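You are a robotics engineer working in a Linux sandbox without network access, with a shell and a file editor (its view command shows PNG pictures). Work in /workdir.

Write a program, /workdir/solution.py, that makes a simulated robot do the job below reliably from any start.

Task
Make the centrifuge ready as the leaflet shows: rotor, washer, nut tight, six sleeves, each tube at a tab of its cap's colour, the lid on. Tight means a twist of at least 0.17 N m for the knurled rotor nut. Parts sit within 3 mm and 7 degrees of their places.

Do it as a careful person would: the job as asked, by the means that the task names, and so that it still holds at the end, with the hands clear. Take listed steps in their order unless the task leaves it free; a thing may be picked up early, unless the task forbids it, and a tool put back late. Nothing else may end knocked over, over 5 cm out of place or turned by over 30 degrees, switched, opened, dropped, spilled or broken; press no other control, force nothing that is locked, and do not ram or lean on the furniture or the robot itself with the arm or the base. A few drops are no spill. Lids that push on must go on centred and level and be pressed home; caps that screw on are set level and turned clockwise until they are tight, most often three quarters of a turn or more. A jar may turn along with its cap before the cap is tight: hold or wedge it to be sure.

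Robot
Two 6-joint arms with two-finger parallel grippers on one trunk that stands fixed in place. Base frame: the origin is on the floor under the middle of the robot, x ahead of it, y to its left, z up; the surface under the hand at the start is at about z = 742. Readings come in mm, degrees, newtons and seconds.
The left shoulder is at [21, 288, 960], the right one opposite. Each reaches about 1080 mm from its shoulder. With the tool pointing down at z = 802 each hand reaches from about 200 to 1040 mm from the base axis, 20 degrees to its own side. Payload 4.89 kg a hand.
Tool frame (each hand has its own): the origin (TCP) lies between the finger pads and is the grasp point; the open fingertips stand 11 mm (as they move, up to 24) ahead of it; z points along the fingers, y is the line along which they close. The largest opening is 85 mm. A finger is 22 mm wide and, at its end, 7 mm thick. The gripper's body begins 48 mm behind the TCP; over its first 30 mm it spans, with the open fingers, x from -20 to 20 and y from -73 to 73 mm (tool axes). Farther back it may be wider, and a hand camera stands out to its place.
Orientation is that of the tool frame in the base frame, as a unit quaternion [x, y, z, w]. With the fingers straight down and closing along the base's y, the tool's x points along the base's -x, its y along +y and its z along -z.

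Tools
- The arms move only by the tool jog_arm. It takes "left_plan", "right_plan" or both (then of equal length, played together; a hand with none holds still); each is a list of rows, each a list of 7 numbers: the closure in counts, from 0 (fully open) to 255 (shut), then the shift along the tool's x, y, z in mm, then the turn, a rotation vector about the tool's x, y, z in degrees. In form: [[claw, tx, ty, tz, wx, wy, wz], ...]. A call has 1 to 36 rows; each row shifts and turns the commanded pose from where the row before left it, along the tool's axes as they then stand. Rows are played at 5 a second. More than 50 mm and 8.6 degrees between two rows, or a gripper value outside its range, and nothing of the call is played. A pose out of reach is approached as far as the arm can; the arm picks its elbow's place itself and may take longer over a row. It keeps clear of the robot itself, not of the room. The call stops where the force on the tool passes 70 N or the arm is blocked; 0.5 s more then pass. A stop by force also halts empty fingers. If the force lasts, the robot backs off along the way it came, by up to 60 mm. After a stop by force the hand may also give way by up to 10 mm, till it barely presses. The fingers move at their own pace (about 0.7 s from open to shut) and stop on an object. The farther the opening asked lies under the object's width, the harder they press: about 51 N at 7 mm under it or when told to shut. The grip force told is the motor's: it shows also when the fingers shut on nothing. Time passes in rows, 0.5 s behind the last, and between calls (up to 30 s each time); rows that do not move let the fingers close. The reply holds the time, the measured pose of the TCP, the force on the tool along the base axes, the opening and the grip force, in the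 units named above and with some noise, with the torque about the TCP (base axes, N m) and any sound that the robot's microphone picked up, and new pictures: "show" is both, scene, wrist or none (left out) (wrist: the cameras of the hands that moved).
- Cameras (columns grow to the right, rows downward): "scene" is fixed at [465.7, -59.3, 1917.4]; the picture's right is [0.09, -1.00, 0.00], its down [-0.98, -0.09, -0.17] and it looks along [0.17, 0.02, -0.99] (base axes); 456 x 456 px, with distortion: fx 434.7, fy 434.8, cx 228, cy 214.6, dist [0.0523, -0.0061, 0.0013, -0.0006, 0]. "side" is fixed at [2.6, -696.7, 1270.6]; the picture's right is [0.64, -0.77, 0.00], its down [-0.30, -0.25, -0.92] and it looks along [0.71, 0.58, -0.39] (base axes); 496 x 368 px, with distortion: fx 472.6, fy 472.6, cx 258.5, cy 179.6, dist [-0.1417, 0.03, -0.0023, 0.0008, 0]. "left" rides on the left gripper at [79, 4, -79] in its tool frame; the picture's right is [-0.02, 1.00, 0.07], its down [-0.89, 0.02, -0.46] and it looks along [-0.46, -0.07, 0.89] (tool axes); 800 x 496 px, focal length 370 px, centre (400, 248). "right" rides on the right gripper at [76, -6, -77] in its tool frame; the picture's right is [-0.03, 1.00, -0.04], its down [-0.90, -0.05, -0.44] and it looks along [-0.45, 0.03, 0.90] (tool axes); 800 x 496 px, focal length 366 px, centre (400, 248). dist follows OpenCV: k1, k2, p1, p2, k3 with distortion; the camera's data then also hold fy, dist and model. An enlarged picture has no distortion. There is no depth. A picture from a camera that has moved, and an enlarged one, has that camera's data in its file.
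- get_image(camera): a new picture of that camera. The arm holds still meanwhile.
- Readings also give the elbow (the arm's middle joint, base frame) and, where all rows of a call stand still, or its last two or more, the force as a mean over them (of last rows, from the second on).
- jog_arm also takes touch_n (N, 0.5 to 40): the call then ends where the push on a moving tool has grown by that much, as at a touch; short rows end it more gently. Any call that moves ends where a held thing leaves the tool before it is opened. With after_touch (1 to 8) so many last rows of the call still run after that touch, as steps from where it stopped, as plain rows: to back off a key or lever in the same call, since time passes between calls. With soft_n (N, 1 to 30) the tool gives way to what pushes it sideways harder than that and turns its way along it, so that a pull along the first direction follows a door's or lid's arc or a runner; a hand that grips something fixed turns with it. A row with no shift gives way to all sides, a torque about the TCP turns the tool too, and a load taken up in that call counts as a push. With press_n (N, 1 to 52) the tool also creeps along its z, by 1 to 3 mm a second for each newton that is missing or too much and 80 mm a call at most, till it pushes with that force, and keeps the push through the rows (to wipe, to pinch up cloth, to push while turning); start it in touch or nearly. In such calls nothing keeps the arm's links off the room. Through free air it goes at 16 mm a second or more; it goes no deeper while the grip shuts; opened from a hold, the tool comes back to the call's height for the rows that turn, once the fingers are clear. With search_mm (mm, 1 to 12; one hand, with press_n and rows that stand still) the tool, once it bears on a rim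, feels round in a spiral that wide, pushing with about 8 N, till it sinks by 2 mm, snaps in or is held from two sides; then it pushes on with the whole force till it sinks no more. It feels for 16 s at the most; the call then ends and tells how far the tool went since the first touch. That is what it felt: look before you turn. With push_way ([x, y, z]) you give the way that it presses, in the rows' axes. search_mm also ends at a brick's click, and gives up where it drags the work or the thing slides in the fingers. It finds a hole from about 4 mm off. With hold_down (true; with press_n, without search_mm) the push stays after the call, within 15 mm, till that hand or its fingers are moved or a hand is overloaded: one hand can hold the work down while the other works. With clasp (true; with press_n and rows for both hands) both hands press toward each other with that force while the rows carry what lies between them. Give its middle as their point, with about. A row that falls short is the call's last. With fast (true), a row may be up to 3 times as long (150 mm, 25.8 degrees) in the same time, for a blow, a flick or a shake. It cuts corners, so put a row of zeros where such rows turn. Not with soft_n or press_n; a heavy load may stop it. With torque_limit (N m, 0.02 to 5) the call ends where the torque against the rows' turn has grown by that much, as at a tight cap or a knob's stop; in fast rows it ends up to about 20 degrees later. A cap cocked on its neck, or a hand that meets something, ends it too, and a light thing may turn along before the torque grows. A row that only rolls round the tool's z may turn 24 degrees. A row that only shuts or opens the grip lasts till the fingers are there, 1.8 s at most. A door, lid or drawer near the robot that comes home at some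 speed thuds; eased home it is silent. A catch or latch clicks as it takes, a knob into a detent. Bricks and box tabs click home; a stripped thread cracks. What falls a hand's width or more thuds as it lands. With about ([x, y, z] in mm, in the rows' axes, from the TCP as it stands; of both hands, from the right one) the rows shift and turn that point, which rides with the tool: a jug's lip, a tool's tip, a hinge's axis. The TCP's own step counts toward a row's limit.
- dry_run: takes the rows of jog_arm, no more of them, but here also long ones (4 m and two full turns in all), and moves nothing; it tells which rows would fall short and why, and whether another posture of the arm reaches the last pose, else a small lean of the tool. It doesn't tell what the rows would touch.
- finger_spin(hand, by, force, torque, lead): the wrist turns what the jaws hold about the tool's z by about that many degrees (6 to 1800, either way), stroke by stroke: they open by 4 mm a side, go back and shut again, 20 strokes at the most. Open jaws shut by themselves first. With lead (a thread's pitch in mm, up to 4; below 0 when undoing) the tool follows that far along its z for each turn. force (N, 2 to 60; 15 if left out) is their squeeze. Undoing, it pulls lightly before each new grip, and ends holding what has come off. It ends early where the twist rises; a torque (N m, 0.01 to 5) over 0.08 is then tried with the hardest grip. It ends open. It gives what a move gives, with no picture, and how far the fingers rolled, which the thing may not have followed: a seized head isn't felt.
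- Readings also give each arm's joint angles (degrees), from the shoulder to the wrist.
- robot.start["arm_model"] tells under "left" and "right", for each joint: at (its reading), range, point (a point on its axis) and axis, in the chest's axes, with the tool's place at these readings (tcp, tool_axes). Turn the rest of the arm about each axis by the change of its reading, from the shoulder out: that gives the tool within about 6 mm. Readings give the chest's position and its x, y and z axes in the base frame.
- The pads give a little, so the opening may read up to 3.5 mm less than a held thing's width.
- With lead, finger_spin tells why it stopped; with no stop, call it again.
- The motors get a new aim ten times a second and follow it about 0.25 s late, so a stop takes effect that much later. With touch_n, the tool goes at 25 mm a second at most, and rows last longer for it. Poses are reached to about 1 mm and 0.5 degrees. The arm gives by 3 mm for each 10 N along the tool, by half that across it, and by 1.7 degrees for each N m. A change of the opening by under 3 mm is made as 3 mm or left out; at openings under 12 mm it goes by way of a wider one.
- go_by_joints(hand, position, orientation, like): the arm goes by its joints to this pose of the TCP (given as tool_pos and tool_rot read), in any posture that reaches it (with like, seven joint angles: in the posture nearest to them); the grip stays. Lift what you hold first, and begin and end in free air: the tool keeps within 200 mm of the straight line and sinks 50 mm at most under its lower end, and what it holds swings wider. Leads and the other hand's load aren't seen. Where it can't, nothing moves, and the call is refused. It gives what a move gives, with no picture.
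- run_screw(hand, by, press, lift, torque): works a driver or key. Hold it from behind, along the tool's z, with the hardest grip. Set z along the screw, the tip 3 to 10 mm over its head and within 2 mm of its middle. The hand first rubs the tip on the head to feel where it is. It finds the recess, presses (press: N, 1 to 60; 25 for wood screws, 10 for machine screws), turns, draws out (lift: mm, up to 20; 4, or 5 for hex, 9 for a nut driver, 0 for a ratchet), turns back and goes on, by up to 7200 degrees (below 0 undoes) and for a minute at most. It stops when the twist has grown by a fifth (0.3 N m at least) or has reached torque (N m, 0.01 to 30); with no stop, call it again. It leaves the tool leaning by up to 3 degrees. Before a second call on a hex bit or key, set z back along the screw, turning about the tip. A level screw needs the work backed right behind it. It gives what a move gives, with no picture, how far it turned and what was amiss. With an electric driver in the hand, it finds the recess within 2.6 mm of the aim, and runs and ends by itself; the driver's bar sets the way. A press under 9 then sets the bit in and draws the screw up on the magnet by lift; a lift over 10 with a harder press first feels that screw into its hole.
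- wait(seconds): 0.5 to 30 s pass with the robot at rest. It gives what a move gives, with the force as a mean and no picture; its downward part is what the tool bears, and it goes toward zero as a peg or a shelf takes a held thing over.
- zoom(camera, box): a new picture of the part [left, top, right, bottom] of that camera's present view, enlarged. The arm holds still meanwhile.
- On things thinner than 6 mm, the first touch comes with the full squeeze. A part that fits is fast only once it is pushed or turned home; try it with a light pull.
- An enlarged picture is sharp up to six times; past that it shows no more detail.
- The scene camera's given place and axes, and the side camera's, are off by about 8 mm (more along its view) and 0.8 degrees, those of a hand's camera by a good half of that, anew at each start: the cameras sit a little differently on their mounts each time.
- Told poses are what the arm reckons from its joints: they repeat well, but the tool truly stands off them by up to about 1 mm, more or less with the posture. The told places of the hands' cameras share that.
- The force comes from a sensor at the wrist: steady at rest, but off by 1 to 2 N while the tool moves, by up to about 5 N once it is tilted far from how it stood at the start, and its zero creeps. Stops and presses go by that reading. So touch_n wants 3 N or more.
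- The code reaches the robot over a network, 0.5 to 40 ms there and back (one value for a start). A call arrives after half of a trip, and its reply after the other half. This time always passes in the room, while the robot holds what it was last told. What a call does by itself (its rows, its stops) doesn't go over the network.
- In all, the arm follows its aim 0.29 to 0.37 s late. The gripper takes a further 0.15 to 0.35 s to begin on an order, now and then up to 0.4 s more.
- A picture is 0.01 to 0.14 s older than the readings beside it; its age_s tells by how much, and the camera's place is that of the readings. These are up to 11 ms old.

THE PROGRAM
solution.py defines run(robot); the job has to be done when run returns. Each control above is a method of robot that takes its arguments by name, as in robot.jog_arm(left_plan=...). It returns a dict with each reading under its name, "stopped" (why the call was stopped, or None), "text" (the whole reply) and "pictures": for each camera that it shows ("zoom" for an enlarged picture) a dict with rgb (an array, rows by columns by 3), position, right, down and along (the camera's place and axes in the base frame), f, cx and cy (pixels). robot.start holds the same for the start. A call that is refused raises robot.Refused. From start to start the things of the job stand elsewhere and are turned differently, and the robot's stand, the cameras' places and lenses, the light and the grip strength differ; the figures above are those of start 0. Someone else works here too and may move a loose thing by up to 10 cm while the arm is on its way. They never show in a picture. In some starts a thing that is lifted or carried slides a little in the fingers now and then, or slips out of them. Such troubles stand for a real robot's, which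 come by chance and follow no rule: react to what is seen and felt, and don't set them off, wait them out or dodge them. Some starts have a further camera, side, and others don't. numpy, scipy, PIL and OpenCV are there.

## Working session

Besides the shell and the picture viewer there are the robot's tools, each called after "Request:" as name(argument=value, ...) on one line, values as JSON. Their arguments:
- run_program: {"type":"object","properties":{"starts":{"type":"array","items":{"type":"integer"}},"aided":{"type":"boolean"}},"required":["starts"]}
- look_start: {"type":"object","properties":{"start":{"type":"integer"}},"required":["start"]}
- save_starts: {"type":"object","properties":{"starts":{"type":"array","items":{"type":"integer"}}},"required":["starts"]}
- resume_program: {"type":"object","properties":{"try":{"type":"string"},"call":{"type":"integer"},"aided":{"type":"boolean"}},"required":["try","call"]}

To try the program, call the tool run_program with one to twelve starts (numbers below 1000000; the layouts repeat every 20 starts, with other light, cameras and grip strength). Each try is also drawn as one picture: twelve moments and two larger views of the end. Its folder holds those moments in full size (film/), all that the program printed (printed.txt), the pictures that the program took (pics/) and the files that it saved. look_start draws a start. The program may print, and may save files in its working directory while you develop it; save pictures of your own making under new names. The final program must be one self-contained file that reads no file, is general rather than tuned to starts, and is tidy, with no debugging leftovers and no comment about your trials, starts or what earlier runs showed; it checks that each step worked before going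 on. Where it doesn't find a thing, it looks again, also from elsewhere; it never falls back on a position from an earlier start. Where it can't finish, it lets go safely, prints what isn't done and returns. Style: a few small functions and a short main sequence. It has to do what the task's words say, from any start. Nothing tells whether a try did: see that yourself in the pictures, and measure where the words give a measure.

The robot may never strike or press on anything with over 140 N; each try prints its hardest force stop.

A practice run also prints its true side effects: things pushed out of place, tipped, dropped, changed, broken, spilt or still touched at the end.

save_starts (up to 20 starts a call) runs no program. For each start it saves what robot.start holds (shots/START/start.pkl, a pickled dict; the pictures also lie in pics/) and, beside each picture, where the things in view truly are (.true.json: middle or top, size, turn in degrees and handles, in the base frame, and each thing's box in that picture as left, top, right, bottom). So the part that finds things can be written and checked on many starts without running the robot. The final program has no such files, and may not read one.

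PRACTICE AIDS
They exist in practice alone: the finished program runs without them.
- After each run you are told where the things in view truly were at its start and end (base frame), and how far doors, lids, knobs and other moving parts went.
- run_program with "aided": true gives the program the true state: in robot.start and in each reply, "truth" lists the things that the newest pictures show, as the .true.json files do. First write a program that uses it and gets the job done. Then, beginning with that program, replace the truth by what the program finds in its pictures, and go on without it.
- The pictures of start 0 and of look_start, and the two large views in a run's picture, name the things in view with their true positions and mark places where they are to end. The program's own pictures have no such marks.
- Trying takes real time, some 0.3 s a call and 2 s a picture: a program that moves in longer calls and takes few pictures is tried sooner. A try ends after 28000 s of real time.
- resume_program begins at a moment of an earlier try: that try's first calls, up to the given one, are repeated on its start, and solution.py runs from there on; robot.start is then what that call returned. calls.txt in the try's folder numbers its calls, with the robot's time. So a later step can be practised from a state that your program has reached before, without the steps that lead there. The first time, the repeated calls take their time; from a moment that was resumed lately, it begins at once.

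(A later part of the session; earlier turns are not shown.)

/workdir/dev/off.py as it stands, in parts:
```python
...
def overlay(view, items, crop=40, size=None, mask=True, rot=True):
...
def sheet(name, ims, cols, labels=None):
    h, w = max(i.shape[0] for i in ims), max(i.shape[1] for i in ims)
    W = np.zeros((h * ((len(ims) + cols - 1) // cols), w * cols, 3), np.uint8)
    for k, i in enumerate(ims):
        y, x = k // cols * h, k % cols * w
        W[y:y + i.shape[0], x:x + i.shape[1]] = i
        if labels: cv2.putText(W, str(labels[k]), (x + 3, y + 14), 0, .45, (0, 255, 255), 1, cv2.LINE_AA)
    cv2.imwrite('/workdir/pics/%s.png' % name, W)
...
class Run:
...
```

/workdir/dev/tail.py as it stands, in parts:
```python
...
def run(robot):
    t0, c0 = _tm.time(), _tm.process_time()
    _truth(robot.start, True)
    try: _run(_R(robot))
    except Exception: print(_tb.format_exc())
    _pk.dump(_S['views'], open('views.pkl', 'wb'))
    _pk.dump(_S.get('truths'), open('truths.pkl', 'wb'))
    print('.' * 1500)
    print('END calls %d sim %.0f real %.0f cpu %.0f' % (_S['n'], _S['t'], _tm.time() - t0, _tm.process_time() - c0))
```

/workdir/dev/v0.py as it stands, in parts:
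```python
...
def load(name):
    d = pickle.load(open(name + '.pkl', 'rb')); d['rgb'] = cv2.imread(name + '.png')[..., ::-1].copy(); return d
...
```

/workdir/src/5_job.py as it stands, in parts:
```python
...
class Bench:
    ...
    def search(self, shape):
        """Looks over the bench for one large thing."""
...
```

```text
truly, at the end (base frame, mm): benchtop centrifuge middle [750.0, 49.0, 823.0], turned -65.0 degrees; six-armed rotor middle [755.0, 52.0, 866.0], turned 115.0 degrees; rotor washer middle [756.0, 52.0, 884.0], turned 134.0 degrees; tube sleeve middle [706.0, 57.0, 843.0], turned 9.0 degrees; red-capped sample tube middle [777.0, 7.0, 863.0], turned -111.0 degrees; tube sleeve middle [727.0, 11.0, 843.0], turned 60.0 degrees; yellow-capped sample tube middle [707.0, 57.0, 863.0], turned 12.0 degrees; tube sleeve middle [735.0, 97.0, 843.0], turned -73.0 degrees; purple-capped sample tube middle [727.0, 11.0, 863.0], turned 3.0 degrees; tube sleeve middle [776.0, 7.0, 843.0], turned -36.0 degrees; red-capped sample tube middle [735.0, 98.0, 863.0], turned 41.0 degrees; tube sleeve middle [785.0, 93.0, 843.0], turned 119.0 degrees; yellow-capped sample tube middle [806.0, 48.0, 863.0], turned -120.0 degrees; tube sleeve middle [806.0, 48.0, 843.0], turned -159.0 degrees; purple-capped sample tube middle [786.0, 93.0, 863.0], turned -50.0 degrees; domed centrifuge lid middle [694.0, 408.0, 789.0], turned -105.0 degrees
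] y-18.4 F[1.0, 0.3, -0.5] T[-0.04, 0.14, 0.0] gap 85.0 j7 0.1 
  best_fit(centrifuge, (v296)) -> ([748.2  48.  890.4] l[-3.8 -3.2] y-0.1, 0.72)
    #297 504s l 16  [ 753.1   51.3 1049.1] l[0.2 0.3] y91.8 F[1.6, -0.2, 0.2] T[0.04, 0.22, 0.01] gap 85.0 j7 109.9 
  best_fit(centrifuge, (v298)) -> ([754.1  55.3 888.4] l[ 0. -0.] y-0.0, 0.95)
    #299 508s l 16  [ 750.7   49.2 1049.2] l[ 0.3 -0.1] y-18.2 F[1.3, -0.1, -0.6] T[0.0, 0.2, -0.01] gap 85.0 j7 0.2 
  best_fit(centrifuge, (v300)) -> ([751.1  46.6 891.2] l[-2.2 -3.4] y-0.1, 0.73)
  correct_mount(centrifuge) -> ([754.   52.5 903.7] l[-0.5  0.4] y11.0, 2.03)
  mount [ 3.58  0.12 -8.65] [-0.56 -0.63  0.01]
Stopped: the camera could not be calibrated. Not done: lid
    #301 509s l 1  [ 750.7   49.2 1049.2] l[ 0.3 -0.1] y-18.2 F[1.1, 0.1, -0.5] T[-0.02, 0.16, 0.0] gap 85.0 j7 0.3 
    #302 513s l 15  [ 429.7  519.3 1077.2] l[-0.2  0. ] y0.0 F[1.8, -0.4, 0.2] T[0.06, 0.24, -0.02] gap 85.0 j7 -35.6 
...............................................................................................................................................................................................................................................................................................................................................................................................................................................................................................................................................................................................................................................................................................................................................................................................................................................................................................................................................................................................................................................................................................................................................................................................................................................................................................................................................................................................................................................................................................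.............................................................
END calls 302 sim 513 real 682 cpu 17

start 24: the program ran to its end; ended at 480 s after 305 calls; force stops 0; side effects: none; picture: runs/012_start24/film.png
truly, at the start (base frame, mm): benchtop centrifuge middle [768.0, -59.0, 823.0], turned -86.0 degrees; six-armed rotor middle [836.0, -291.0, 766.0], turned 160.0 degrees; rotor washer middle [881.0, -403.0, 762.0], turned -85.0 degrees; tube sleeve middle [654.0, -234.0, 785.0], turned 143.0 degrees; red-capped sample tube middle [634.0, -412.0, 795.0], turned 25.0 degrees; tube sleeve middle [661.0, -276.0, 785.0], turned -135.0 degrees; yellow-capped sample tube middle [613.0, -285.0, 795.0], turned 1.0 degrees; tube sleeve middle [669.0, -319.0, 785.0], turned -28.0 degrees; purple-capped sample tube middle [606.0, -242.0, 795.0], turned -172.0 degrees; tube sleeve middle [676.0, -361.0, 785.0], turned 94.0 degrees; red-capped sample tube middle [642.0, -454.0, 795.0], turned 126.0 degrees; tube sleeve middle [683.0, -404.0, 785.0], turned -50.0 degrees; yellow-capped sample tube middle [627.0, -369.0, 795.0], turned 12.0 degrees; tube sleeve middle [690.0, -446.0, 785.0], turned -131.0 degrees; purple-capped sample tube middle [620.0, -327.0, 795.0], turned 112.0 degrees; domed centrifuge lid middle [752.0, 285.0, 789.0], turned 17.0 degrees
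truly, at the end (base frame, mm): benchtop centrifuge middle [768.0, -59.0, 823.0], turned -89.0 degrees; six-armed rotor middle [774.0, -59.0, 866.0], turned -89.0 degrees; rotor washer middle [775.0, -59.0, 883.0], turned -81.0 degrees; tube sleeve middle [732.0, -85.0, 843.0], turned 88.0 degrees; red-capped sample tube middle [772.0, -10.0, 836.0], turned 95.0 degrees; tube sleeve middle [818.0, -83.0, 843.0], turned -118.0 degrees; yellow-capped sample tube middle [731.0, -35.0, 863.0], turned 17.0 degrees; tube sleeve middle [776.0, -109.0, 843.0], turned -42.0 degrees; purple-capped sample tube middle [818.0, -32.0, 863.0], turned -155.0 degrees; tube sleeve middle [731.0, -35.0, 843.0], turned 51.0 degrees; red-capped sample tube middle [776.0, -110.0, 863.0], turned 157.0 degrees; tube sleeve middle [818.0, -33.0, 843.0], turned -18.0 degrees; yellow-capped sample tube middle [819.0, -83.0, 863.0], turned 44.0 degrees; tube sleeve middle [690.0, -446.0, 785.0], turned -131.0 degrees; purple-capped sample tube middle [732.0, -86.0, 863.0], turned 128.0 degrees; domed centrifuge lid middle [774.0, -59.0, 916.0], turned -12.0 degrees
   #300 471s l 2  [774.6 -58.4 976.5] l[-3.5  2.1] y-29.1 F[0.6, 0.1, -2.3] T[0.01, 0.06, 0.0] gap 33.3 j7 -4.4 
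      TRUTH #300 domed centrifuge lid [774. -59. 928.] tilt 0 yaw -12.0 inhand [ 3.67 -0.71 48.36]
  line_up(lid) -> [-0.6 -0.3  5.9] l[-4.2 -0.2] y179.7
    #301 473s l 5 {'touch_n': 12} [774.2 -58.7 964.4] l[-3.7  2.1] y-29.1 F[1.4, -0.7, 3.5] T[0.28, -0.05, 0.0] gap 33.3 j7 -4.4 
      TRUTH #301 domed centrifuge lid [774. -59. 916.] tilt 0 yaw -12.0 inhand [ 3.64 -0.3  48.26]
  lower(lid) -> True
    #302 474s l 1  [774.3 -58.8 964.5] l[-3.7  2.1] y-29.1 F[1.0, 0.1, 0.2] T[0.0, 0.11, -0.02] gap 42.9 j7 -4.4 
    #303 476s l 4  [ 774.1  -58.1 1092. ] l[-3.8  2.3] y-29.1 F[0.0, 0.0, 0.1] T[0.03, -0.02, -0.03] gap 42.9 j7 -4.4 
  best_fit(lid, (v304)) -> ([774.2 -59.  958.8] l[-0.  -0.1] y91.0, 0.73)
  seated(lid) -> True
    #305 480s l 16  [ 432.1  520.8 1078.6] l[ 0. -0.] y-0.3 F[0.1, -0.5, 0.0] T[0.1, 0.01, 0.0] gap 42.9 j7 -35.8 
............................................................................................................................................................................................................................................................................................................................................................................................................................................................................................................................................................................................................................................................................................................................................................................................................................................................................................................................................................................................................................................................................................................................................................................................................................................................................................................................................................................................................................................................................................................................................................
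END calls 305 sim 480 real 630 cpu 18

start 25: the program ran to its end; ended at 515 s after 326 calls; force stops 0; side effects: none; picture: runs/012_start25/film.png
truly, at the start (base frame, mm): benchtop centrifuge middle [657.0, 1.0, 818.0], turned -108.0 degrees; six-armed rotor middle [721.0, -311.0, 761.0], turned 118.0 degrees; rotor washer middle [750.0, -438.0, 757.0], turned -89.0 degrees; tube sleeve middle [584.0, -200.0, 776.0], turned -77.0 degrees; red-capped sample tube middle [504.0, -218.0, 790.0], turned 0.0 degrees; tube sleeve middle [546.0, -268.0, 780.0], turned 8.0 degrees; yellow-capped sample tube middle [483.0, -345.0, 790.0], turned 178.0 degrees; tube sleeve middle [538.0, -311.0, 780.0], turned -81.0 degrees; purple-capped sample tube middle [497.0, -260.0, 790.0], turned -19.0 degrees; tube sleeve middle [531.0, -353.0, 780.0], turned -141.0 degrees; red-capped sample tube middle [490.0, -302.0, 790.0], turned -26.0 degrees; tube sleeve middle [524.0, -395.0, 780.0], turned 63.0 degrees; yellow-capped sample tube middle [468.0, -430.0, 790.0], turned 168.0 degrees; tube sleeve middle [517.0, -438.0, 780.0], turned -173.0 degrees; purple-capped sample tube middle [476.0, -387.0, 790.0], turned 79.0 degrees; domed centrifuge lid middle [700.0, 307.0, 784.0], turned -108.0 degrees
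truly, at the end (base frame, mm): benchtop centrifuge middle [657.0, 1.0, 818.0], turned -108.0 degrees; six-armed rotor middle [663.0, -1.0, 862.0], turned -108.0 degrees; rotor washer middle [662.0, -1.0, 879.0], turned -59.0 degrees; tube sleeve middle [630.0, 37.0, 839.0], turned -110.0 degrees; red-capped sample tube middle [648.0, -48.0, 859.0], turned 12.0 degrees; tube sleeve middle [679.0, 47.0, 838.0], turned -10.0 degrees; yellow-capped sample tube middle [698.0, -38.0, 858.0], turned -96.0 degrees; tube sleeve middle [648.0, -48.0, 839.0], turned -53.0 degrees; purple-capped sample tube middle [615.0, -11.0, 832.0], turned 19.0 degrees; tube sleeve middle [697.0, -38.0, 838.0], turned -130.0 degrees; red-capped sample tube middle [679.0, 46.0, 858.0], turned -44.0 degrees; tube sleeve middle [713.0, 9.0, 838.0], turned 151.0 degrees; yellow-capped sample tube middle [631.0, 38.0, 859.0], turned -105.0 degrees; tube sleeve middle [517.0, -438.0, 780.0], turned -173.0 degrees; purple-capped sample tube middle [714.0, 10.0, 858.0], turned 121.0 degrees; domed centrifuge lid middle [664.0, -1.0, 911.0], turned -127.0 degrees
-127.0 inhand [ 0.24 -0.42 49.1 ]
  line_up(lid) -> [0.8 0.3 5.5] l[ 0. -0.] y-180.0
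    #321 507s l 5 {'touch_n': 12} [663.8  -1.2 960.9] l[-0.2  0.1] y-18.1 F[0.0, -1.1, 4.1] T[0.13, -0.11, 0.09] gap 33.3 j7 6.3 
      TRUTH #321 domed centrifuge lid [664.  -1. 912.] tilt 0 yaw -127.0 inhand [ 0.08  0.32 48.9 ]
  lower(lid) -> True
    #322 508s l 1  [663.9  -1.1 961. ] l[-0.2  0. ] y-18.1 F[-0.1, -0.5, 0.5] T[0.08, -0.02, -0.01] gap 42.8 j7 6.3 
    #323 510s l 4  [ 663.4   -1.  1088.3] l[-0.2 -0.3] y-18.1 F[-0.3, -0.3, 0.4] T[0.06, -0.05, -0.03] gap 42.8 j7 6.4 
  best_fit(lid, (v324)) -> ([664.9  -1.7 951.3] l[ 0.8 -0.4] y71.9, 0.78)
  seated(lid) -> False
Stopped: the lid is not in its seat. Not done: lid
    #325 511s l 1  [ 663.6   -1.  1088.3] l[-0.1 -0.3] y-18.1 F[-0.4, -0.3, 0.4] T[0.07, -0.05, -0.02] gap 52.7 j7 6.4 
    #326 515s l 15  [ 432.2  520.5 1072. ] l[0.2 0.1] y-0.1 F[-0.1, -0.5, 0.1] T[0.09, -0.01, -0.02] gap 52.7 j7 -35.5 
............................................................................................................................................................................................................................................................................................................................................................................................................................................................................................................................................................................................................................................................................................................................................................................................................................................................................................................................................................................................................................................................................................................................................................................................................................................................................................................................................................................................................................................................................................................................................................
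END calls 326 sim 515 real 706 cpu 20

start 26: the program ran to its end; ended at 478 s after 287 calls; force stops 0; side effects: none; picture: runs/012_start26/film.png
truly, at the start (base frame, mm): benchtop centrifuge middle [739.0, 25.0, 815.0], turned -67.0 degrees; six-armed rotor middle [822.0, -263.0, 758.0], turned -130.0 degrees; rotor washer middle [856.0, -386.0, 754.0], turned 95.0 degrees; tube sleeve middle [676.0, -167.0, 777.0], turned 65.0 degrees; red-capped sample tube middle [623.0, -204.0, 787.0], turned -138.0 degrees; tube sleeve middle [672.0, -209.0, 777.0], turned 57.0 degrees; yellow-capped sample tube middle [627.0, -162.0, 787.0], turned 70.0 degrees; tube sleeve middle [667.0, -252.0, 777.0], turned 26.0 degrees; purple-capped sample tube middle [610.0, -333.0, 787.0], turned -135.0 degrees; tube sleeve middle [663.0, -295.0, 777.0], turned -3.0 degrees; red-capped sample tube middle [605.0, -375.0, 787.0], turned 155.0 degrees; tube sleeve middle [658.0, -338.0, 777.0], turned -18.0 degrees; yellow-capped sample tube middle [618.0, -247.0, 787.0], turned 52.0 degrees; tube sleeve middle [654.0, -380.0, 777.0], turned -108.0 degrees; purple-capped sample tube middle [614.0, -290.0, 787.0], turned 54.0 degrees; domed centrifuge lid middle [772.0, 377.0, 781.0], turned -14.0 degrees
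truly, at the end (base frame, mm): benchtop centrifuge middle [739.0, 25.0, 815.0], turned -67.0 degrees; six-armed rotor middle [745.0, 28.0, 858.0], turned -67.0 degrees; rotor washer middle [745.0, 28.0, 876.0], turned 115.0 degrees; tube sleeve middle [765.0, -18.0, 835.0], turned 13.0 degrees; red-capped sample tube middle [765.0, -19.0, 855.0], turned -160.0 degrees; tube sleeve middle [715.0, -12.0, 835.0], turned 35.0 degrees; yellow-capped sample tube middle [796.0, 22.0, 855.0], turned 77.0 degrees; tube sleeve middle [696.0, 34.0, 835.0], turned 4.0 degrees; purple-capped sample tube middle [777.0, 68.0, 855.0], turned -112.0 degrees; tube sleeve middle [726.0, 74.0, 835.0], turned 20.0 degrees; red-capped sample tube middle [726.0, 74.0, 855.0], turned -120.0 degrees; tube sleeve middle [776.0, 68.0, 835.0], turned 5.0 degrees; yellow-capped sample tube middle [696.0, 34.0, 855.0], turned 74.0 degrees; tube sleeve middle [796.0, 22.0, 835.0], turned -24.0 degrees; purple-capped sample tube middle [715.0, -12.0, 855.0], turned 34.0 degrees; domed centrifuge lid middle [746.0, 28.0, 908.0], turned -50.0 degrees
82 470s l 2  [746.3  28.3 968.7] l[ 0.1 -0. ] y-21.8 F[0.6, 0.5, -3.6] T[-0.06, 0.07, 0.01] gap 34.0 j7 -1.9 
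      TRUTH #282 domed centrifuge lid [746.  28. 920.] tilt 0 yaw -50.0 inhand [ 0.07 -0.37 48.7 ]
  line_up(lid) -> [0.  0.5 5.2] l[-0.1  0.1] y-165.1
    #283 471s l 5 {'touch_n': 12} [745.9  27.6 956.8] l[-0.2  0. ] y-21.8 F[1.3, -0.2, 3.0] T[-0.04, -0.17, 0.04] gap 34.0 j7 -1.8 
      TRUTH #283 domed centrifuge lid [746.  27. 908.] tilt 0 yaw -50.0 inhand [-0.12 -0.56 48.8 ]
  lower(lid) -> True
    #284 473s l 1  [745.7  27.7 956.8] l[-0.2  0. ] y-21.8 F[0.2, 0.4, 0.5] T[-0.02, 0.04, 0.01] gap 42.8 j7 -1.8 
    #285 475s l 4  [ 745.3   27.8 1084.4] l[-0.2  0. ] y-21.8 F[1.1, 0.3, -0.4] T[-0.04, 0.17, 0.0] gap 42.8 j7 -1.8 
  best_fit(lid, (v286)) -> ([745.7  27.8 951.2] l[-0.1  0. ] y113.2, 0.71)
  seated(lid) -> True
    #287 478s l 14  [ 431.1  519.9 1070.1] l[0.2 0.2] y-0.2 F[1.0, -0.2, 0.1] T[0.06, 0.15, 0.02] gap 42.8 j7 -35.7 
............................................................................................................................................................................................................................................................................................................................................................................................................................................................................................................................................................................................................................................................................................................................................................................................................................................................................................................................................................................................................................................................................................................................................................................................................................................................................................................................................................................................................................................................................................................................................................
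END calls 287 sim 478 real 644 cpu 16

start 27: the program ran to its end; ended at 467 s after 287 calls; force stops 0; side effects: none; picture: runs/012_start27/film.png
truly, at the start (base frame, mm): benchtop centrifuge middle [729.0, -11.0, 817.0], turned -175.0 degrees; six-armed rotor middle [754.0, -286.0, 761.0], turned 8.0 degrees; rotor washer middle [794.0, -397.0, 756.0], turned 88.0 degrees; tube sleeve middle [626.0, -181.0, 779.0], turned 57.0 degrees; red-capped sample tube middle [569.0, -394.0, 789.0], turned 2.0 degrees; tube sleeve middle [624.0, -224.0, 779.0], turned -30.0 degrees; yellow-capped sample tube middle [577.0, -179.0, 789.0], turned -103.0 degrees; tube sleeve middle [623.0, -267.0, 779.0], turned -170.0 degrees; purple-capped sample tube middle [574.0, -265.0, 789.0], turned -97.0 degrees; tube sleeve middle [621.0, -310.0, 779.0], turned 153.0 degrees; red-capped sample tube middle [575.0, -222.0, 789.0], turned -29.0 degrees; tube sleeve middle [619.0, -353.0, 779.0], turned -8.0 degrees; yellow-capped sample tube middle [570.0, -351.0, 789.0], turned -129.0 degrees; tube sleeve middle [618.0, -396.0, 779.0], turned -143.0 degrees; purple-capped sample tube middle [572.0, -308.0, 789.0], turned -172.0 degrees; domed centrifuge lid middle [722.0, 342.0, 783.0], turned 88.0 degrees
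truly, at the end (base frame, mm): benchtop centrifuge middle [729.0, -11.0, 817.0], turned -175.0 degrees; six-armed rotor middle [730.0, -17.0, 861.0], turned 5.0 degrees; rotor washer middle [730.0, -18.0, 878.0], turned 92.0 degrees; tube sleeve middle [702.0, 24.0, 838.0], turned 1.0 degrees; red-capped sample tube middle [680.0, -21.0, 857.0], turned 67.0 degrees; tube sleeve middle [680.0, -22.0, 838.0], turned -11.0 degrees; yellow-capped sample tube middle [752.0, 28.0, 858.0], turned -98.0 degrees; tube sleeve middle [752.0, 28.0, 837.0], turned 165.0 degrees; purple-capped sample tube middle [702.0, 23.0, 858.0], turned -77.0 degrees; tube sleeve middle [780.0, -13.0, 838.0], turned 129.0 degrees; red-capped sample tube middle [780.0, -14.0, 858.0], turned -54.0 degrees; tube sleeve middle [709.0, -63.0, 838.0], turned 56.0 degrees; yellow-capped sample tube middle [709.0, -62.0, 858.0], turned -111.0 degrees; tube sleeve middle [759.0, -58.0, 838.0], turned -138.0 degrees; purple-capped sample tube middle [759.0, -58.0, 858.0], turned -150.0 degrees; domed centrifuge lid middle [729.0, -17.0, 910.0], turned 62.0 degrees
8s l 2  [728.9 -16.1 970.8] l[ 0. -0.] y-25.5 F[-0.6, -0.2, -2.2] T[0.04, -0.1, 0.01] gap 34.1 j7 -2.0 
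      TRUTH #282 domed centrifuge lid [730. -17. 923.] tilt 0 yaw 62.0 inhand [-1.38 -0.34 47.8 ]
  line_up(lid) -> [-0.7 -0.1  4.9] l[-0.1  0.1] y-179.9
    #283 459s l 5 {'touch_n': 12} [728.7 -17.3 958.4] l[-0.  -0.1] y-25.5 F[-1.2, -0.8, 4.5] T[0.43, -0.03, 0.18] gap 34.1 j7 -1.9 
      TRUTH #283 domed centrifuge lid [729. -17. 910.] tilt 0 yaw 62.0 inhand [-0.16  0.31 48.4 ]
  lower(lid) -> True
    #284 461s l 1  [728.6 -17.2 958.5] l[-0.  -0.1] y-25.5 F[-0.6, -0.1, 0.5] T[0.02, -0.09, 0.03] gap 42.9 j7 -1.9 
    #285 462s l 4  [ 728.4  -16.3 1086.1] l[-0.1 -0.1] y-25.5 F[-0.6, -0.1, 0.6] T[0.02, -0.12, -0.01] gap 42.9 j7 -2.0 
  best_fit(lid, (v286)) -> ([728.9 -17.7 952.3] l[-0.1 -0.1] y4.4, 0.69)
  seated(lid) -> True
    #287 467s l 15  [ 430.3  520.2 1068.4] l[-0.   0.1] y0.0 F[-0.5, -0.3, 0.7] T[0.04, -0.09, 0.0] gap 42.9 j7 -35.6 
............................................................................................................................................................................................................................................................................................................................................................................................................................................................................................................................................................................................................................................................................................................................................................................................................................................................................................................................................................................................................................................................................................................................................................................................................................................................................................................................................................................................................................................................................................................................................................
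END calls 287 sim 467 real 632 cpu 16

start 28: the program ran to its end; ended at 494 s after 296 calls; force stops 0; side effects: none; picture: runs/012_start28/film.png
truly, at the start (base frame, mm): benchtop centrifuge middle [559.0, -115.0, 812.0], turned -108.0 degrees; six-armed rotor middle [626.0, -380.0, 755.0], turned 63.0 degrees; rotor washer middle [670.0, -486.0, 751.0], turned -113.0 degrees; tube sleeve middle [477.0, -310.0, 774.0], turned 32.0 degrees; red-capped sample tube middle [428.0, -305.0, 784.0], turned 137.0 degrees; tube sleeve middle [473.0, -353.0, 774.0], turned -50.0 degrees; yellow-capped sample tube middle [424.0, -348.0, 784.0], turned 2.0 degrees; tube sleeve middle [469.0, -395.0, 774.0], turned -4.0 degrees; purple-capped sample tube middle [416.0, -434.0, 784.0], turned -27.0 degrees; tube sleeve middle [465.0, -438.0, 774.0], turned 101.0 degrees; red-capped sample tube middle [412.0, -477.0, 784.0], turned -113.0 degrees; tube sleeve middle [461.0, -481.0, 774.0], turned -146.0 degrees; yellow-capped sample tube middle [409.0, -519.0, 784.0], turned 109.0 degrees; tube sleeve middle [457.0, -524.0, 774.0], turned -64.0 degrees; purple-capped sample tube middle [420.0, -391.0, 784.0], turned -30.0 degrees; domed centrifuge lid middle [634.0, 211.0, 778.0], turned -82.0 degrees
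truly, at the end (base frame, mm): benchtop centrifuge middle [559.0, -115.0, 812.0], turned -108.0 degrees; six-armed rotor middle [565.0, -117.0, 855.0], turned 73.0 degrees; rotor washer middle [565.0, -116.0, 872.0], turned -108.0 degrees; tube sleeve middle [532.0, -80.0, 832.0], turned -1.0 degrees; red-capped sample tube middle [550.0, -164.0, 852.0], turned 105.0 degrees; tube sleeve middle [580.0, -69.0, 832.0], turned 37.0 degrees; yellow-capped sample tube middle [600.0, -153.0, 852.0], turned 30.0 degrees; tube sleeve middle [517.0, -127.0, 832.0], turned 69.0 degrees; purple-capped sample tube middle [517.0, -127.0, 852.0], turned 46.0 degrees; tube sleeve middle [615.0, -106.0, 832.0], turned 127.0 degrees; red-capped sample tube middle [580.0, -68.0, 852.0], turned -24.0 degrees; tube sleeve middle [551.0, -164.0, 832.0], turned -57.0 degrees; yellow-capped sample tube middle [532.0, -80.0, 852.0], turned -178.0 degrees; tube sleeve middle [599.0, -153.0, 832.0], turned -37.0 degrees; purple-capped sample tube middle [615.0, -106.0, 852.0], turned -2.0 degrees; domed centrifuge lid middle [566.0, -116.0, 905.0], turned -100.0 degrees
nd [ 0.38 -0.58 49.4 ]
  line_up(lid) -> [ 0.2 -0.7  5.8] l[0.1 0.1] y165.0
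    #291 485s l 5 {'touch_n': 12} [ 566.1 -116.4  954.1] l[-0.1 -0.1] y-32.0 F[-1.3, -0.4, 4.9] T[0.38, -0.17, 0.09] gap 33.7 j7 4.3 
      TRUTH #291 domed centrifuge lid [ 566. -116.  905.] tilt 0 yaw -100.0 inhand [ 0.36  0.16 49.1 ]
  lower(lid) -> True
    #292 487s l 1  [ 566.  -116.5  954.2] l[-0.1 -0.1] y-32.0 F[-0.8, -0.7, -0.1] T[0.1, -0.13, -0.01] gap 42.8 j7 4.2 
    #293 488s l 4  [ 566.2 -116.4 1081.3] l[-0.1 -0.1] y-32.0 F[-0.3, -0.2, -0.3] T[0.03, -0.05, -0.01] gap 42.8 j7 4.2 
  best_fit(lid, (v294)) -> ([ 566.6 -117.8  944.5] l[ 0.6 -0.3] y73.1, 0.65)
  seated(lid) -> False
Stopped: the lid is not in its seat. Not done: lid
    #295 490s l 1  [ 566.2 -116.4 1081.4] l[-0.1 -0.1] y-32.0 F[-0.3, -0.3, -0.4] T[0.03, -0.05, 0.0] gap 52.7 j7 4.2 
    #296 494s l 17  [ 427.8  519.  1066.4] l[0.1 0.1] y0.2 F[0.1, -0.8, -0.1] T[0.11, 0.01, 0.0] gap 52.7 j7 -35.5 
............................................................................................................................................................................................................................................................................................................................................................................................................................................................................................................................................................................................................................................................................................................................................................................................................................................................................................................................................................................................................................................................................................................................................................................................................................................................................................................................................................................................................................................................................................................................................................
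END calls 296 sim 494 real 655 cpu 16
```

```bash
cd /workdir && sed -i "s/'.' \* 1500/'.' * 2500/" dev/tail.py && cat > dev/ev.py <<'E'
import sys, re, glob
for d in sorted(sum([glob.glob('/workdir/runs/%s*' % a) for a in sys.argv[1:]], [])):
    print('==', d.split('/')[-1]); step = ''; n = 0; hand = None
    for l in open(d + '/printed.txt'):
        l = l.rstrip()
        if l.startswith(('put_in', 'tighten')): n += 1; step = '%d:%s' % (n, re.split('[(,]', l)[1] if l[0] == 'p' else 'tighten'); hand = None
        out = None
        if 'left the tool' in l or 'heard' in l or 'sound' in l or 'blocked' in l or 'passed' in l: out = re.sub(r'F\[.*?T\[.*?\]', '', l)
        elif l.startswith(('Stopped', 'Traceback', 'Not done')) or re.search(r'^  (pick|lower|seated)\(.*(None|False)', l): out = l
        elif 'out of reach' in l and 'lid' not in step: out = l[:60] + l[l.index('out of reach') + 50:]
        m = re.search(r'TRUTH #(\d+) (.*?) \[(.*?)\] tilt (\S+) yaw (\S+)( inhand \[(.*)\])?', l)
        if m:
            if m[7]:
                v = [float(x) for x in m[7].split()]
                if hand and hand[0] == m[2] and max(abs(a - b) for a, b in zip(v, hand[1])) > 2 and gap < 36 and abs(v[1]) < 5: out = 'SLIDE %s -> %s' % (hand[1], l.strip())
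                if abs(v[1]) < 5: hand = (m[2], v)
            else: out = l
        g = re.search(r' gap (\S+)', l)
        if g: gap = float(g[1])
        if out: print(' ', step, out.strip()[:230])
E
python dev/ev.py 012
```

```text
== 012_start20
  1:rotor #34 53s r 24  [ 783.4 -299.   952.9] l[-0.3 -0. ] y93.6  gap 0.0 j7 -94.6 ['stopped in row 4 (right hand): the held thing left the tool; the commanded pose is now the measured one']
  1:rotor TRUTH #34 six-armed rotor [ 782. -302.  762.] tilt 4 yaw -115.0
  8:sleeve TRUTH #176 tube sleeve [762.   5. 839.] tilt 1 yaw 35.0
  9:sleeve TRUTH #189 tube sleeve [724. -29. 839.] tilt 1 yaw -16.0
  10:sleeve TRUTH #202 tube sleeve [735. -78. 839.] tilt 1 yaw 121.0
  12:yellow tube TRUTH #228 tube sleeve [820. -59. 839.] tilt 1 yaw 12.0
  13:purple tube TRUTH #241 tube sleeve [725. -28. 837.] tilt 1 yaw -17.0
  13:purple tube TRUTH #241 tube sleeve [809. -11. 839.] tilt 1 yaw -160.0
  14:red tube TRUTH #254 red-capped sample tube [762.   5. 859.] tilt 1 yaw 160.0
  17:lid TRUTH #301 domed centrifuge lid [674. 386. 784.] tilt 0 yaw -90.0
  17:lid TRUTH #303 domed centrifuge lid [671. 393. 784.] tilt 0 yaw -90.0
  17:lid TRUTH #304 domed centrifuge lid [671. 395. 784.] tilt 0 yaw -90.0
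== 012_start21
  7:sleeve pick(sleeve) -> None
  7:sleeve pick(sleeve) -> None
  7:sleeve pick(sleeve) -> None
  7:sleeve pick(sleeve) -> None
  8:sleeve TRUTH #166 tube sleeve [685.  75. 845.] tilt 1 yaw -150.0
  10:sleeve pick(sleeve) -> None
  12:yellow tube TRUTH #222 tube sleeve [705.  -9. 845.] tilt 1 yaw -54.0
  13:purple tube TRUTH #235 tube sleeve [719.  39. 845.] tilt 1 yaw 113.0
  16:purple tube TRUTH #274 purple-capped sample tube [623.  16. 865.] tilt 1 yaw 74.0
== 012_start22
  14:red tube TRUTH #234 tube sleeve [735.  98. 844.] tilt 1 yaw -73.0
  16:purple tube Stopped: the camera could not be calibrated. Not done: lid
== 012_start24
  5:sleeve pick(sleeve) -> None
  5:sleeve pick(sleeve) -> None
  5:sleeve pick(sleeve) -> None
  5:sleeve pick(sleeve) -> None
  5:sleeve pick(sleeve) -> None
  5:sleeve Stopped: the sleeve could not be taken. Not done: sleeve, sleeve, sleeve, sleeve, sleeve, sleeve, red tube, yellow tube, purple tube, red tube, yellow tube, purple tube, lid
  6:sleeve pick(sleeve) -> None
  8:sleeve pick(sleeve) -> None
  11:red tube TRUTH #206 red-capped sample tube [772. -10. 836.] tilt 1 yaw 95.0
  11:red tube seated(red tube) -> False
  11:red tube Stopped: the red tube is not in its seat. Not done: red tube, yellow tube, purple tube, red tube, yellow tube, purple tube, lid
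  12:yellow tube TRUTH #219 tube sleeve [819. -83. 844.] tilt 1 yaw -118.0
  12:yellow tube TRUTH #219 tube sleeve [732. -35. 842.] tilt 1 yaw 51.0
  12:yellow tube TRUTH #219 tube sleeve [818. -33. 844.] tilt 1 yaw -18.0
  12:yellow tube seated(yellow tube) -> False
  12:yellow tube Stopped: the yellow tube is not in its seat. Not done: yellow tube, purple tube, red tube, yellow tube, purple tube, lid
  15:yellow tube TRUTH #259 yellow-capped sample tube [732. -35. 864.] tilt 1 yaw 17.0
  16:purple tube TRUTH #272 purple-capped sample tube [732. -86. 864.] tilt 1 yaw 128.0
== 012_start25
  7:sleeve pick(sleeve) -> None
  7:sleeve pick(sleeve) -> None
  7:sleeve pick(sleeve) -> None
  7:sleeve pick(sleeve) -> None
  7:sleeve pick(sleeve) -> None
  7:sleeve Stopped: the sleeve could not be taken. Not done: sleeve, sleeve, sleeve, sleeve, red tube, yellow tube, purple tube, red tube, yellow tube, purple tube, lid
  8:sleeve TRUTH #166 tube sleeve [679.  47. 840.] tilt 1 yaw -10.0
  10:sleeve pick(sleeve) -> None
  10:sleeve pick(sleeve) -> None
  12:yellow tube TRUTH #239 tube sleeve [697. -38. 840.] tilt 1 yaw -130.0
  13:purple tube TRUTH #253 purple-capped sample tube [615. -10. 832.] tilt 1 yaw 19.0
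  13:purple tube TRUTH #254 purple-capped sample tube [615. -12. 832.] tilt 1 yaw 19.0
  13:purple tube seated(purple tube) -> False
  13:purple tube Stopped: the purple tube is not in its seat. Not done: purple tube, red tube, yellow tube, purple tube, lid
  15:yellow tube TRUTH #279 tube sleeve [630.  37. 840.] tilt 1 yaw -110.0
  15:yellow tube TRUTH #279 yellow-capped sample tube [631.  37. 860.] tilt 1 yaw -105.0
  17:lid seated(lid) -> False
  17:lid Stopped: the lid is not in its seat. Not done: lid
== 012_start26
  16:purple tube TRUTH #254 tube sleeve [776.  68. 835.] tilt 1 yaw 5.0
== 012_start27
  10:sleeve TRUTH #176 tube sleeve [702.  24. 839.] tilt 1 yaw 1.0
  10:sleeve TRUTH #176 tube sleeve [780. -13. 837.] tilt 1 yaw 129.0
== 012_start28
  8:sleeve TRUTH #158 tube sleeve [581. -69. 833.] tilt 1 yaw 37.0
  11:red tube TRUTH #197 tube sleeve [ 551. -165.  833.] tilt 1 yaw -56.0
  12:yellow tube TRUTH #210 tube sleeve [ 600. -153.  833.] tilt 1 yaw -37.0
  13:purple tube TRUTH #223 tube sleeve [ 614. -105.  833.] tilt 1 yaw 128.0
  15:yellow tube TRUTH #249 red-capped sample tube [580. -68. 853.] tilt 1 yaw -24.0
  15:yellow tube TRUTH #249 yellow-capped sample tube [532. -80. 853.] tilt 1 yaw -178.0
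  17:lid seated(lid) -> False
  17:lid Stopped: the lid is not in its seat. Not done: lid
```

```bash
cd /workdir && for s in 20 21 22 24 25 26 27 28; do echo "$s: $(grep -c "torque_limit': 0.15" runs/012_start$s/printed.txt) $(grep "torque grew" runs/012_start$s/printed.txt | sed -E "s/ +#([0-9]+).*limit': ([0-9.]+).*T\[.*, (.*)\] gap.* j7 (\S+) .*row ([0-9]+).*/#\1 lim \2 Tz \3 j7 \4 row \5 |/" | tr '\n' ' ')"; done; grep -B3 -m1 "torque grew" runs/012_start26/printed.txt | cut -c1-150; sed -n 86,94p runs/012_start26/calls.txt | cut -c1-150
cat > solution.py <<'E'
import numpy as np
def run(robot):
    def j(rows, **k):
        r = robot.jog_arm(right_plan=rows, **k)
        return r
    def t(r): return '%.1f:%.2f' % (r['right_joint angles'][-1], r['right_wrist_torque'][2])
    r = j([[255,0,0,0.1 if k%3==0 else 0,0,0,10] for k in range(17)]); out=[t(r)]
    for k in range(45):
        r = j([[255,0,0,0,0,0,3],[255,0,0,0,0,0,0]]); out.append(t(r))
        if r['right_wrist_torque'][2] < -.4: break
    print(' '.join(out)); out=[]
    for k in range(3): out.append(t(robot.wait(seconds=1)))
    out.append(t(j([[130,0,0,0,0,0,0]]))); out.append(t(j([[255,0,0,0,0,0,0]])))
    for k in range(25):
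        r = j([[255,0,0,0,0,0,2],[255,0,0,0,0,0,0]]); out.append(t(r))
        if r['right_wrist_torque'][2] < -.8: break
    print(' '.join(out)); out=[]
    out.append(t(j([[130,0,0,0,0,0,0]]))); out.append(t(j([[255,0,0,0,0,0,0]])))
    for k in range(20):
        r = j([[255,0,0,0,0,0,-2],[255,0,0,0,0,0,0]]); out.append(t(r))
    print(' '.join(out))
    j([[130,0,0,0,0,0,0]])
E
```

```text
20: 8 #109 lim 0.15 Tz -0.06 j7 82.2 row 15 | #117 lim 0.15 Tz -0.17 j7 -159.3 row 2 | #121 lim 0.3 Tz -0.19 j7 -158.0 row 4 | 
21: 7 #94 lim 0.15 Tz -0.16 j7 74.3 row 15 | #98 lim 0.3 Tz -0.17 j7 -145.4 row 11 | 
22: 7 #94 lim 0.15 Tz -0.09 j7 75.4 row 15 | #98 lim 0.3 Tz -0.21 j7 -139.8 row 13 | 
24: 7 #94 lim 0.15 Tz -0.11 j7 77.6 row 15 | #98 lim 0.3 Tz -0.2 j7 -149.1 row 9 | 
25: 8 #94 lim 0.15 Tz -0.01 j7 85.1 row 15 | #102 lim 0.15 Tz -0.17 j7 -159.7 row 2 | #106 lim 0.3 Tz -0.03 j7 -159.7 row 4 | 
26: 7 #94 lim 0.15 Tz -0.09 j7 74.5 row 15 | #98 lim 0.3 Tz 0.09 j7 -138.8 row 14 | 
27: 7 #94 lim 0.15 Tz -0.03 j7 86.2 row 15 | #98 lim 0.3 Tz 0.07 j7 -139.6 row 13 | 
28: 8 #94 lim 0.15 Tz -0.04 j7 84.2 row 15 | #102 lim 0.15 Tz -0.12 j7 -156.2 row 3 | #106 lim 0.3 Tz -0.12 j7 -154.1 row 7 | 
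    #91 171s r 1  [745.   28.  909.6] l[-0.1  0.2] y-136.1 F[-0.1, 0.4, -0.4] T[-0.07, -0.01, 0.01] gap 44.4 j7 159.9 
    #92 175s r 16  [744.7  28.2 909.9] l[-0.1 -0.2] y-176.2 F[0.5, -0.1, -0.3] T[-0.01, 0.08, 0.01] gap 44.4 j7 -160.0 
    #93 176s r 1  [744.8  27.9 910.1] l[-0.1 -0.1] y-176.2 F[0.6, -1.5, -0.3] T[-0.08, 0.04, 0.01] gap 32.0 j7 -160.1 
    #94 180s r 18 {'torque_limit': 0.15} [745.1  28.  909.2] l[0.3 0. ] y-50.8 F[-0.2, 0.5, 1.1] T[0.02, 0.0, -0.09] gap 30.8 j7 74.5 ['stopped in row
86 158.8 s jog_arm
87 160.1 s jog_arm
88 163.9 s jog_arm
89 165.4 s jog_arm
90 169.7 s jog_arm
91 171.0 s jog_arm
92 174.9 s jog_arm
93 176.4 s jog_arm
94 180.1 s jog_arm
```

Request:
resume_program(try="012_start26", call=93)

```text
start 26: the program ran to its end; ended at 291 s after 99 calls; force stops 0; side effects: the hand isn't clear of spin nut; spin nut was turned back after it was tightened; picture: runs/013_start26/film.png
truly, at the start (base frame, mm): benchtop centrifuge middle [739.0, 25.0, 815.0], turned -67.0 degrees; six-armed rotor middle [822.0, -263.0, 758.0], turned -130.0 degrees; rotor washer middle [856.0, -386.0, 754.0], turned 95.0 degrees; tube sleeve middle [676.0, -167.0, 777.0], turned 65.0 degrees; red-capped sample tube middle [623.0, -204.0, 787.0], turned -138.0 degrees; tube sleeve middle [672.0, -209.0, 777.0], turned 57.0 degrees; yellow-capped sample tube middle [627.0, -162.0, 787.0], turned 70.0 degrees; tube sleeve middle [667.0, -252.0, 777.0], turned 26.0 degrees; purple-capped sample tube middle [610.0, -333.0, 787.0], turned -135.0 degrees; tube sleeve middle [663.0, -295.0, 777.0], turned -3.0 degrees; red-capped sample tube middle [605.0, -375.0, 787.0], turned 155.0 degrees; tube sleeve middle [658.0, -338.0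, 777.0], turned -18.0 degrees; yellow-capped sample tube middle [618.0, -247.0, 787.0], turned 52.0 degrees; tube sleeve middle [654.0, -380.0, 777.0], turned -108.0 degrees; purple-capped sample tube middle [614.0, -290.0, 787.0], turned 54.0 degrees; domed centrifuge lid middle [772.0, 377.0, 781.0], turned -14.0 degrees
truly, at the end (base frame, mm): benchtop centrifuge middle [740.0, 25.0, 815.0], turned -68.0 degrees; six-armed rotor middle [746.0, 27.0, 858.0], turned -68.0 degrees; rotor washer middle [746.0, 27.0, 876.0], turned 114.0 degrees; tube sleeve middle [676.0, -167.0, 777.0], turned 65.0 degrees; red-capped sample tube middle [623.0, -204.0, 787.0], turned -138.0 degrees; tube sleeve middle [672.0, -209.0, 777.0], turned 57.0 degrees; yellow-capped sample tube middle [627.0, -162.0, 787.0], turned 70.0 degrees; tube sleeve middle [667.0, -252.0, 777.0], turned 26.0 degrees; purple-capped sample tube middle [610.0, -333.0, 787.0], turned -135.0 degrees; tube sleeve middle [663.0, -295.0, 777.0], turned -3.0 degrees; red-capped sample tube middle [605.0, -375.0, 787.0], turned 155.0 degrees; tube sleeve middle [658.0, -338.0, 777.0], turned -18.0 degrees; yellow-capped sample tube middle [618.0, -247.0, 787.0], turned 52.0 degrees; tube sleeve middle [654.0, -380.0, 777.0], turned -108.0 degrees; purple-capped sample tube middle [614.0, -290.0, 787.0], turned 54.0 degrees; domed centrifuge lid middle [772.0, 377.0, 781.0], turned -14.0 degrees
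10.0:0.04 13.2:0.04 16.3:0.03 19.1:0.05 22.3:0.01 25.2:0.01 28.3:0.01 31.1:0.04 34.1:0.04 37.2:0.00 40.3:0.05 43.1:0.04 46.2:0.04 49.2:0.04 52.2:0.03 55.0:0.02 58.0:0.09 61.0:0.11 64.0:0.12 67.0:0.17 69.7:0.21 72.7:0.24 75.5:0.26 78.9:0.28 81.4:0.28 83.4:1.01 86.5:0.93 89.5:0.78 92.7:0.86 95.1:1.24 97.5:1.61 100.3:1.60 103.2:1.48 106.7:1.32 109.8:1.21 113.1:1.05 116.6:0.94 120.3:0.52 122.5:0.81 125.1:1.26 127.4:1.60 130.1:1.61 133.6:1.48 137.0:1.31 140.3:1.20 143.3:1.07
143.4:1.03 143.4:1.00 143.4:1.00 145.2:0.02 145.2:0.02 145.6:0.97 147.8:0.85 150.4:0.58 151.8:0.75 153.5:0.96 155.0:1.20 156.6:1.46 158.2:1.67 160.6:1.60 162.5:1.52 164.6:1.41 166.8:1.37 169.1:1.26 171.2:1.16 173.6:1.04 173.6:0.97 174.0:0.90 174.1:0.82 174.3:0.66 174.4:0.61 174.8:0.52 174.9:0.42 175.1:0.38 175.5:0.16 175.6:0.04
175.8:0.03 175.8:0.02 174.2:-0.23 172.4:-0.24 170.5:-0.26 168.3:-0.22 166.3:-0.21 164.5:-0.18 162.2:-0.18 160.2:-0.13 158.0:-0.10 155.8:-0.10 154.2:-0.08 151.9:-0.03 149.9:-0.02 148.0:0.00 146.0:0.01 143.9:-0.01 141.7:0.01 139.9:0.00 137.9:0.00 135.8:0.00
```

```bash
cd /workdir && grep -E "^    #(9[4-9]|10[0-8]) " runs/012_start25/printed.txt | cut -c1-150; grep -E "^    #(9[3-9]) |centrifuge \[" runs/012_start24/printed.txt | cut -c1-150; python - <<'E'
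import pickle
T=pickle.load(open('runs/012_start24/truths.pkl','rb')); last=None
for n,ts in T.items():
    for t in ts:
        if t['name']=='benchtop centrifuge' and t['yaw']!=last: last=t['yaw']; print(n,last)
E
```

```text
    #94 180s r 18 {'torque_limit': 0.15} [663.3  -1.  911.3] l[0.2 0.1] y-60.9 F[-0.6, -3.5, 0.8] T[0.12, -0.02, -0.01] gap 31.6 j7 85.1 ['stopped in 
    #95 181s r 1  [662.9  -0.3 911.4] l[0.2 0.1] y-56.2 F[-0.8, 0.5, 0.9] T[-0.08, -0.12, 0.02] gap 43.9 j7 80.6 
    #96 184s r 12  [662.9  -0.3 911. ] l[0.1 0. ] y-175.8 F[-0.3, 0.8, 0.8] T[-0.12, -0.04, 0.02] gap 43.9 j7 -159.9 
    #97 186s r 1  [662.9  -0.6 911.2] l[0.1 0.1] y-175.9 F[0.1, -1.2, 0.9] T[-0.07, 0.0, -0.01] gap 31.6 j7 -159.8 
    #98 191s r 25 {'torque_limit': 0.3} [663.2  -0.8 911. ] l[-0.2  0.1] y138.2 F[-0.4, -1.1, 0.0] T[0.1, -0.04, 1.06] gap 32.0 j7 -113.9 
    #99 193s r 1  [663.2  -0.8 911. ] l[-0.2  0.2] y136.2 F[-0.6, 0.2, 0.4] T[-0.03, -0.08, 0.03] gap 44.5 j7 -111.9 
    #100 194s r 4  [663.9  -0.5 910.6] l[ 0.4 -0.2] y-175.5 F[-0.3, 0.2, 0.1] T[-0.03, -0.03, 0.01] gap 44.5 j7 -160.3 
    #101 196s r 1  [663.9  -0.8 910.8] l[ 0.3 -0.1] y-175.5 F[-0.3, -1.1, 0.7] T[-0.09, -0.04, -0.01] gap 30.9 j7 -160.3 
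    #102 197s r 18 {'torque_limit': 0.15} [663.9  -0.8 910.8] l[ 0.1 -0.1] y-176.1 F[-0.9, -0.2, 0.6] T[0.02, -0.18, -0.17] gap 30.9 j7 -159.7 ['stopp
    #103 198s r 1  [663.9  -0.8 910.8] l[ 0.1 -0.1] y-175.5 F[-0.8, 0.2, 0.6] T[-0.02, -0.12, 0.01] gap 43.9 j7 -160.2 
    #104 199s r 2  [663.9  -0.8 910.8] l[ 0.1 -0.1] y-175.5 F[-0.8, 0.0, 0.7] T[0.0, -0.1, 0.01] gap 43.9 j7 -160.2 
    #105 201s r 1  [663.9  -0.8 910.9] l[ 0.1 -0.1] y-175.6 F[-0.8, 0.2, 1.0] T[-0.03, -0.12, -0.01] gap 30.9 j7 -160.2 
    #106 202s r 25 {'torque_limit': 0.3} [663.8  -0.8 910.9] l[ 0.  -0.1] y-176.1 F[-0.3, 0.0, 0.3] T[-0.02, -0.08, -0.03] gap 30.9 j7 -159.7 ['stoppe
    #107 204s r 1  [663.8  -0.8 910.9] l[ 0.  -0.1] y-176.1 F[-0.4, 0.2, 0.2] T[-0.03, -0.05, 0.01] gap 43.5 j7 -159.7 
    #108 205s r 3  [663.7  -0.7 970.9] l[ 0.  -0.1] y-176.1 F[-0.5, 0.2, 0.1] T[-0.02, -0.09, 0.0] gap 43.5 j7 -159.7 
    #93 168s r 1  [774.3 -58.3 917.2] l[-0.2  0. ] y177.3 F[0.3, -0.6, -0.4] T[-0.11, 0.03, 0.01] gap 31.7 j7 -160.0 
    #94 172s r 18 {'torque_limit': 0.15} [773.8 -57.9 916.2] l[0.1 0.1] y-60.4 F[-2.2, 1.1, 0.6] T[-0.01, -0.01, -0.11] gap 31.4 j7 77.6 ['stopped in 
    #95 173s r 1  [774.6 -58.6 916.4] l[0.1 0.1] y-59.7 F[0.3, 0.3, -0.7] T[-0.04, 0.04, 0.0] gap 44.2 j7 76.9 
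    #96 176s r 12  [775.1 -58.8 916.5] l[ 0.3 -0.2] y177.9 F[-0.6, 0.8, -0.4] T[-0.12, -0.11, -0.01] gap 44.2 j7 -160.9 
    #97 178s r 1  [775.1 -59.  916.5] l[ 0.3 -0.1] y177.9 F[-0.4, -0.2, -0.2] T[-0.1, -0.06, 0.0] gap 31.7 j7 -160.9 
    #98 181s r 25 {'torque_limit': 0.3} [775.  -59.  916.5] l[0.2 0.1] y166.3 F[0.7, 1.3, -0.3] T[-0.16, 0.06, -0.2] gap 31.7 j7 -149.1 ['stopped in r
    #99 182s r 1  [775.1 -59.  916.5] l[0.3 0.2] y166.8 F[0.1, 1.1, -0.6] T[-0.16, 0.01, -0.01] gap 44.2 j7 -149.6 
0 -86.0
94 -89.0
```

```bash
cd /workdir
for s in 21 24 25; do grep -m4 -E "sightings\((sleeve|rotor)" runs/012_start$s/printed.txt | sed -E 's/ l\[[^]]*\] y[-0-9.]+//g' | cut -c1-260; grep -B7 "pick(sleeve) -> None" runs/012_start$s/printed.txt | grep choose_grip | cut -c1-50 | tr '\n' ' '; echo; done; python - <<'E'
exec(open('dev/off.py').read())
ims=[]
for s in 21,24,25:
    R=Run('012_start%d'%s)
    ns=[n for n in R.meta if 23<n<29]; print(ns)
    ims+=[overlay(R(n),[],crop=0,size=(720,500)) for n in ns[:2]]
sheet('a',ims,2)
E
```

```text
  sightings(rotor, v3) -> ([ 758.6 -234.   780.4])
  sightings(rotor, v26) -> ([ 762.4 -233.6  781.5])
  sightings(sleeve, v26) -> ([ 577.3 -179.1  819. ], [ 581.3 -222.1  819.3], [ 588.4 -308.1  820.2], [ 746.8 -210.8  820.5], [ 584.7 -265.2  819.9], [ 728.8 -281.5  821. ], [ 705.3 -200.3  820.5])
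  sightings(rotor, v28) -> ([ 762.2 -233.   781.2])
  choose_grip(sleeve, [ 754.6 -281.   820.8] l[-0.   choose_grip(sleeve, [ 730.4 -200.   820.3] l[0.1   choose_grip(sleeve, [ 712.6 -271.1  819.7] l[0.    choose_grip(sleeve, [ 701.2 -231.1  820. ] l[-0.   choose_grip(sleeve, [ 746.8 -210.8  820.5] l[-0. 
  sightings(rotor, v3) -> ([ 841.1 -289.8  779.3])
  sightings(rotor, v26) -> ([ 838.2 -290.4  780.4])
  sightings(sleeve, v26) -> ([ 675.8 -361.3  818.7], [ 655.1 -233.4  818.5], [ 826.2 -268.7  819.1], [ 668.2 -318.8  819.6], [ 662.1 -276.   818.8], [ 683.5 -403.9  818.5], [ 833.5 -310.5  819.3])
  sightings(rotor, v28) -> ([ 837.2 -290.5  781.3])
  choose_grip(sleeve, [ 780.7 -281.   818.6] l[0.    choose_grip(sleeve, [ 809.8 -255.   819.3] l[0.1   choose_grip(sleeve, [ 784.9 -323.5  818.8] l[-0.   choose_grip(sleeve, [ 829.4 -335.7  819.3] l[-0.   choose_grip(sleeve, [ 850.2 -269.2  819.3] l[-0.   choose_grip(sleeve, [ 858.4 -309.4  818.6] l[-0.   choose_grip(sleeve, [ 826.2 -268.7  819.1] l[-0. 
  sightings(rotor, v3) -> ([ 727.2 -315.9  780.5])
  sightings(rotor, v26) -> ([ 723.  -310.9  774.6])
  sightings(sleeve, v26) -> ([ 539.2 -309.7  813.2], [ 546.  -267.6  814.3], [ 583.2 -200.5  813.5], [ 634.9 -313.7  814.3], [ 697.5 -353.1  814.1], [ 700.4 -279.3  814.2])
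  sightings(rotor, v28) -> ([ 722.4 -310.3  774.4])
  choose_grip(sleeve, [ 661.1 -314.   815.9] l[-0.   choose_grip(sleeve, [ 725.3 -279.8  814.9] l[-0.   choose_grip(sleeve, [ 679.2 -351.2  813.8] l[ 0.   choose_grip(sleeve, [ 722.  -353.2  815.4] l[0.    choose_grip(sleeve, [ 744.9 -316.6  814.4] l[-0.   choose_grip(sleeve, [ 697.5 -353.1  814.1] l[-0.   choose_grip(sleeve, [ 700.4 -279.3  814.2] l[-0. 
[24, 26, 28]
[24, 26, 28]
[24, 26, 28]
```

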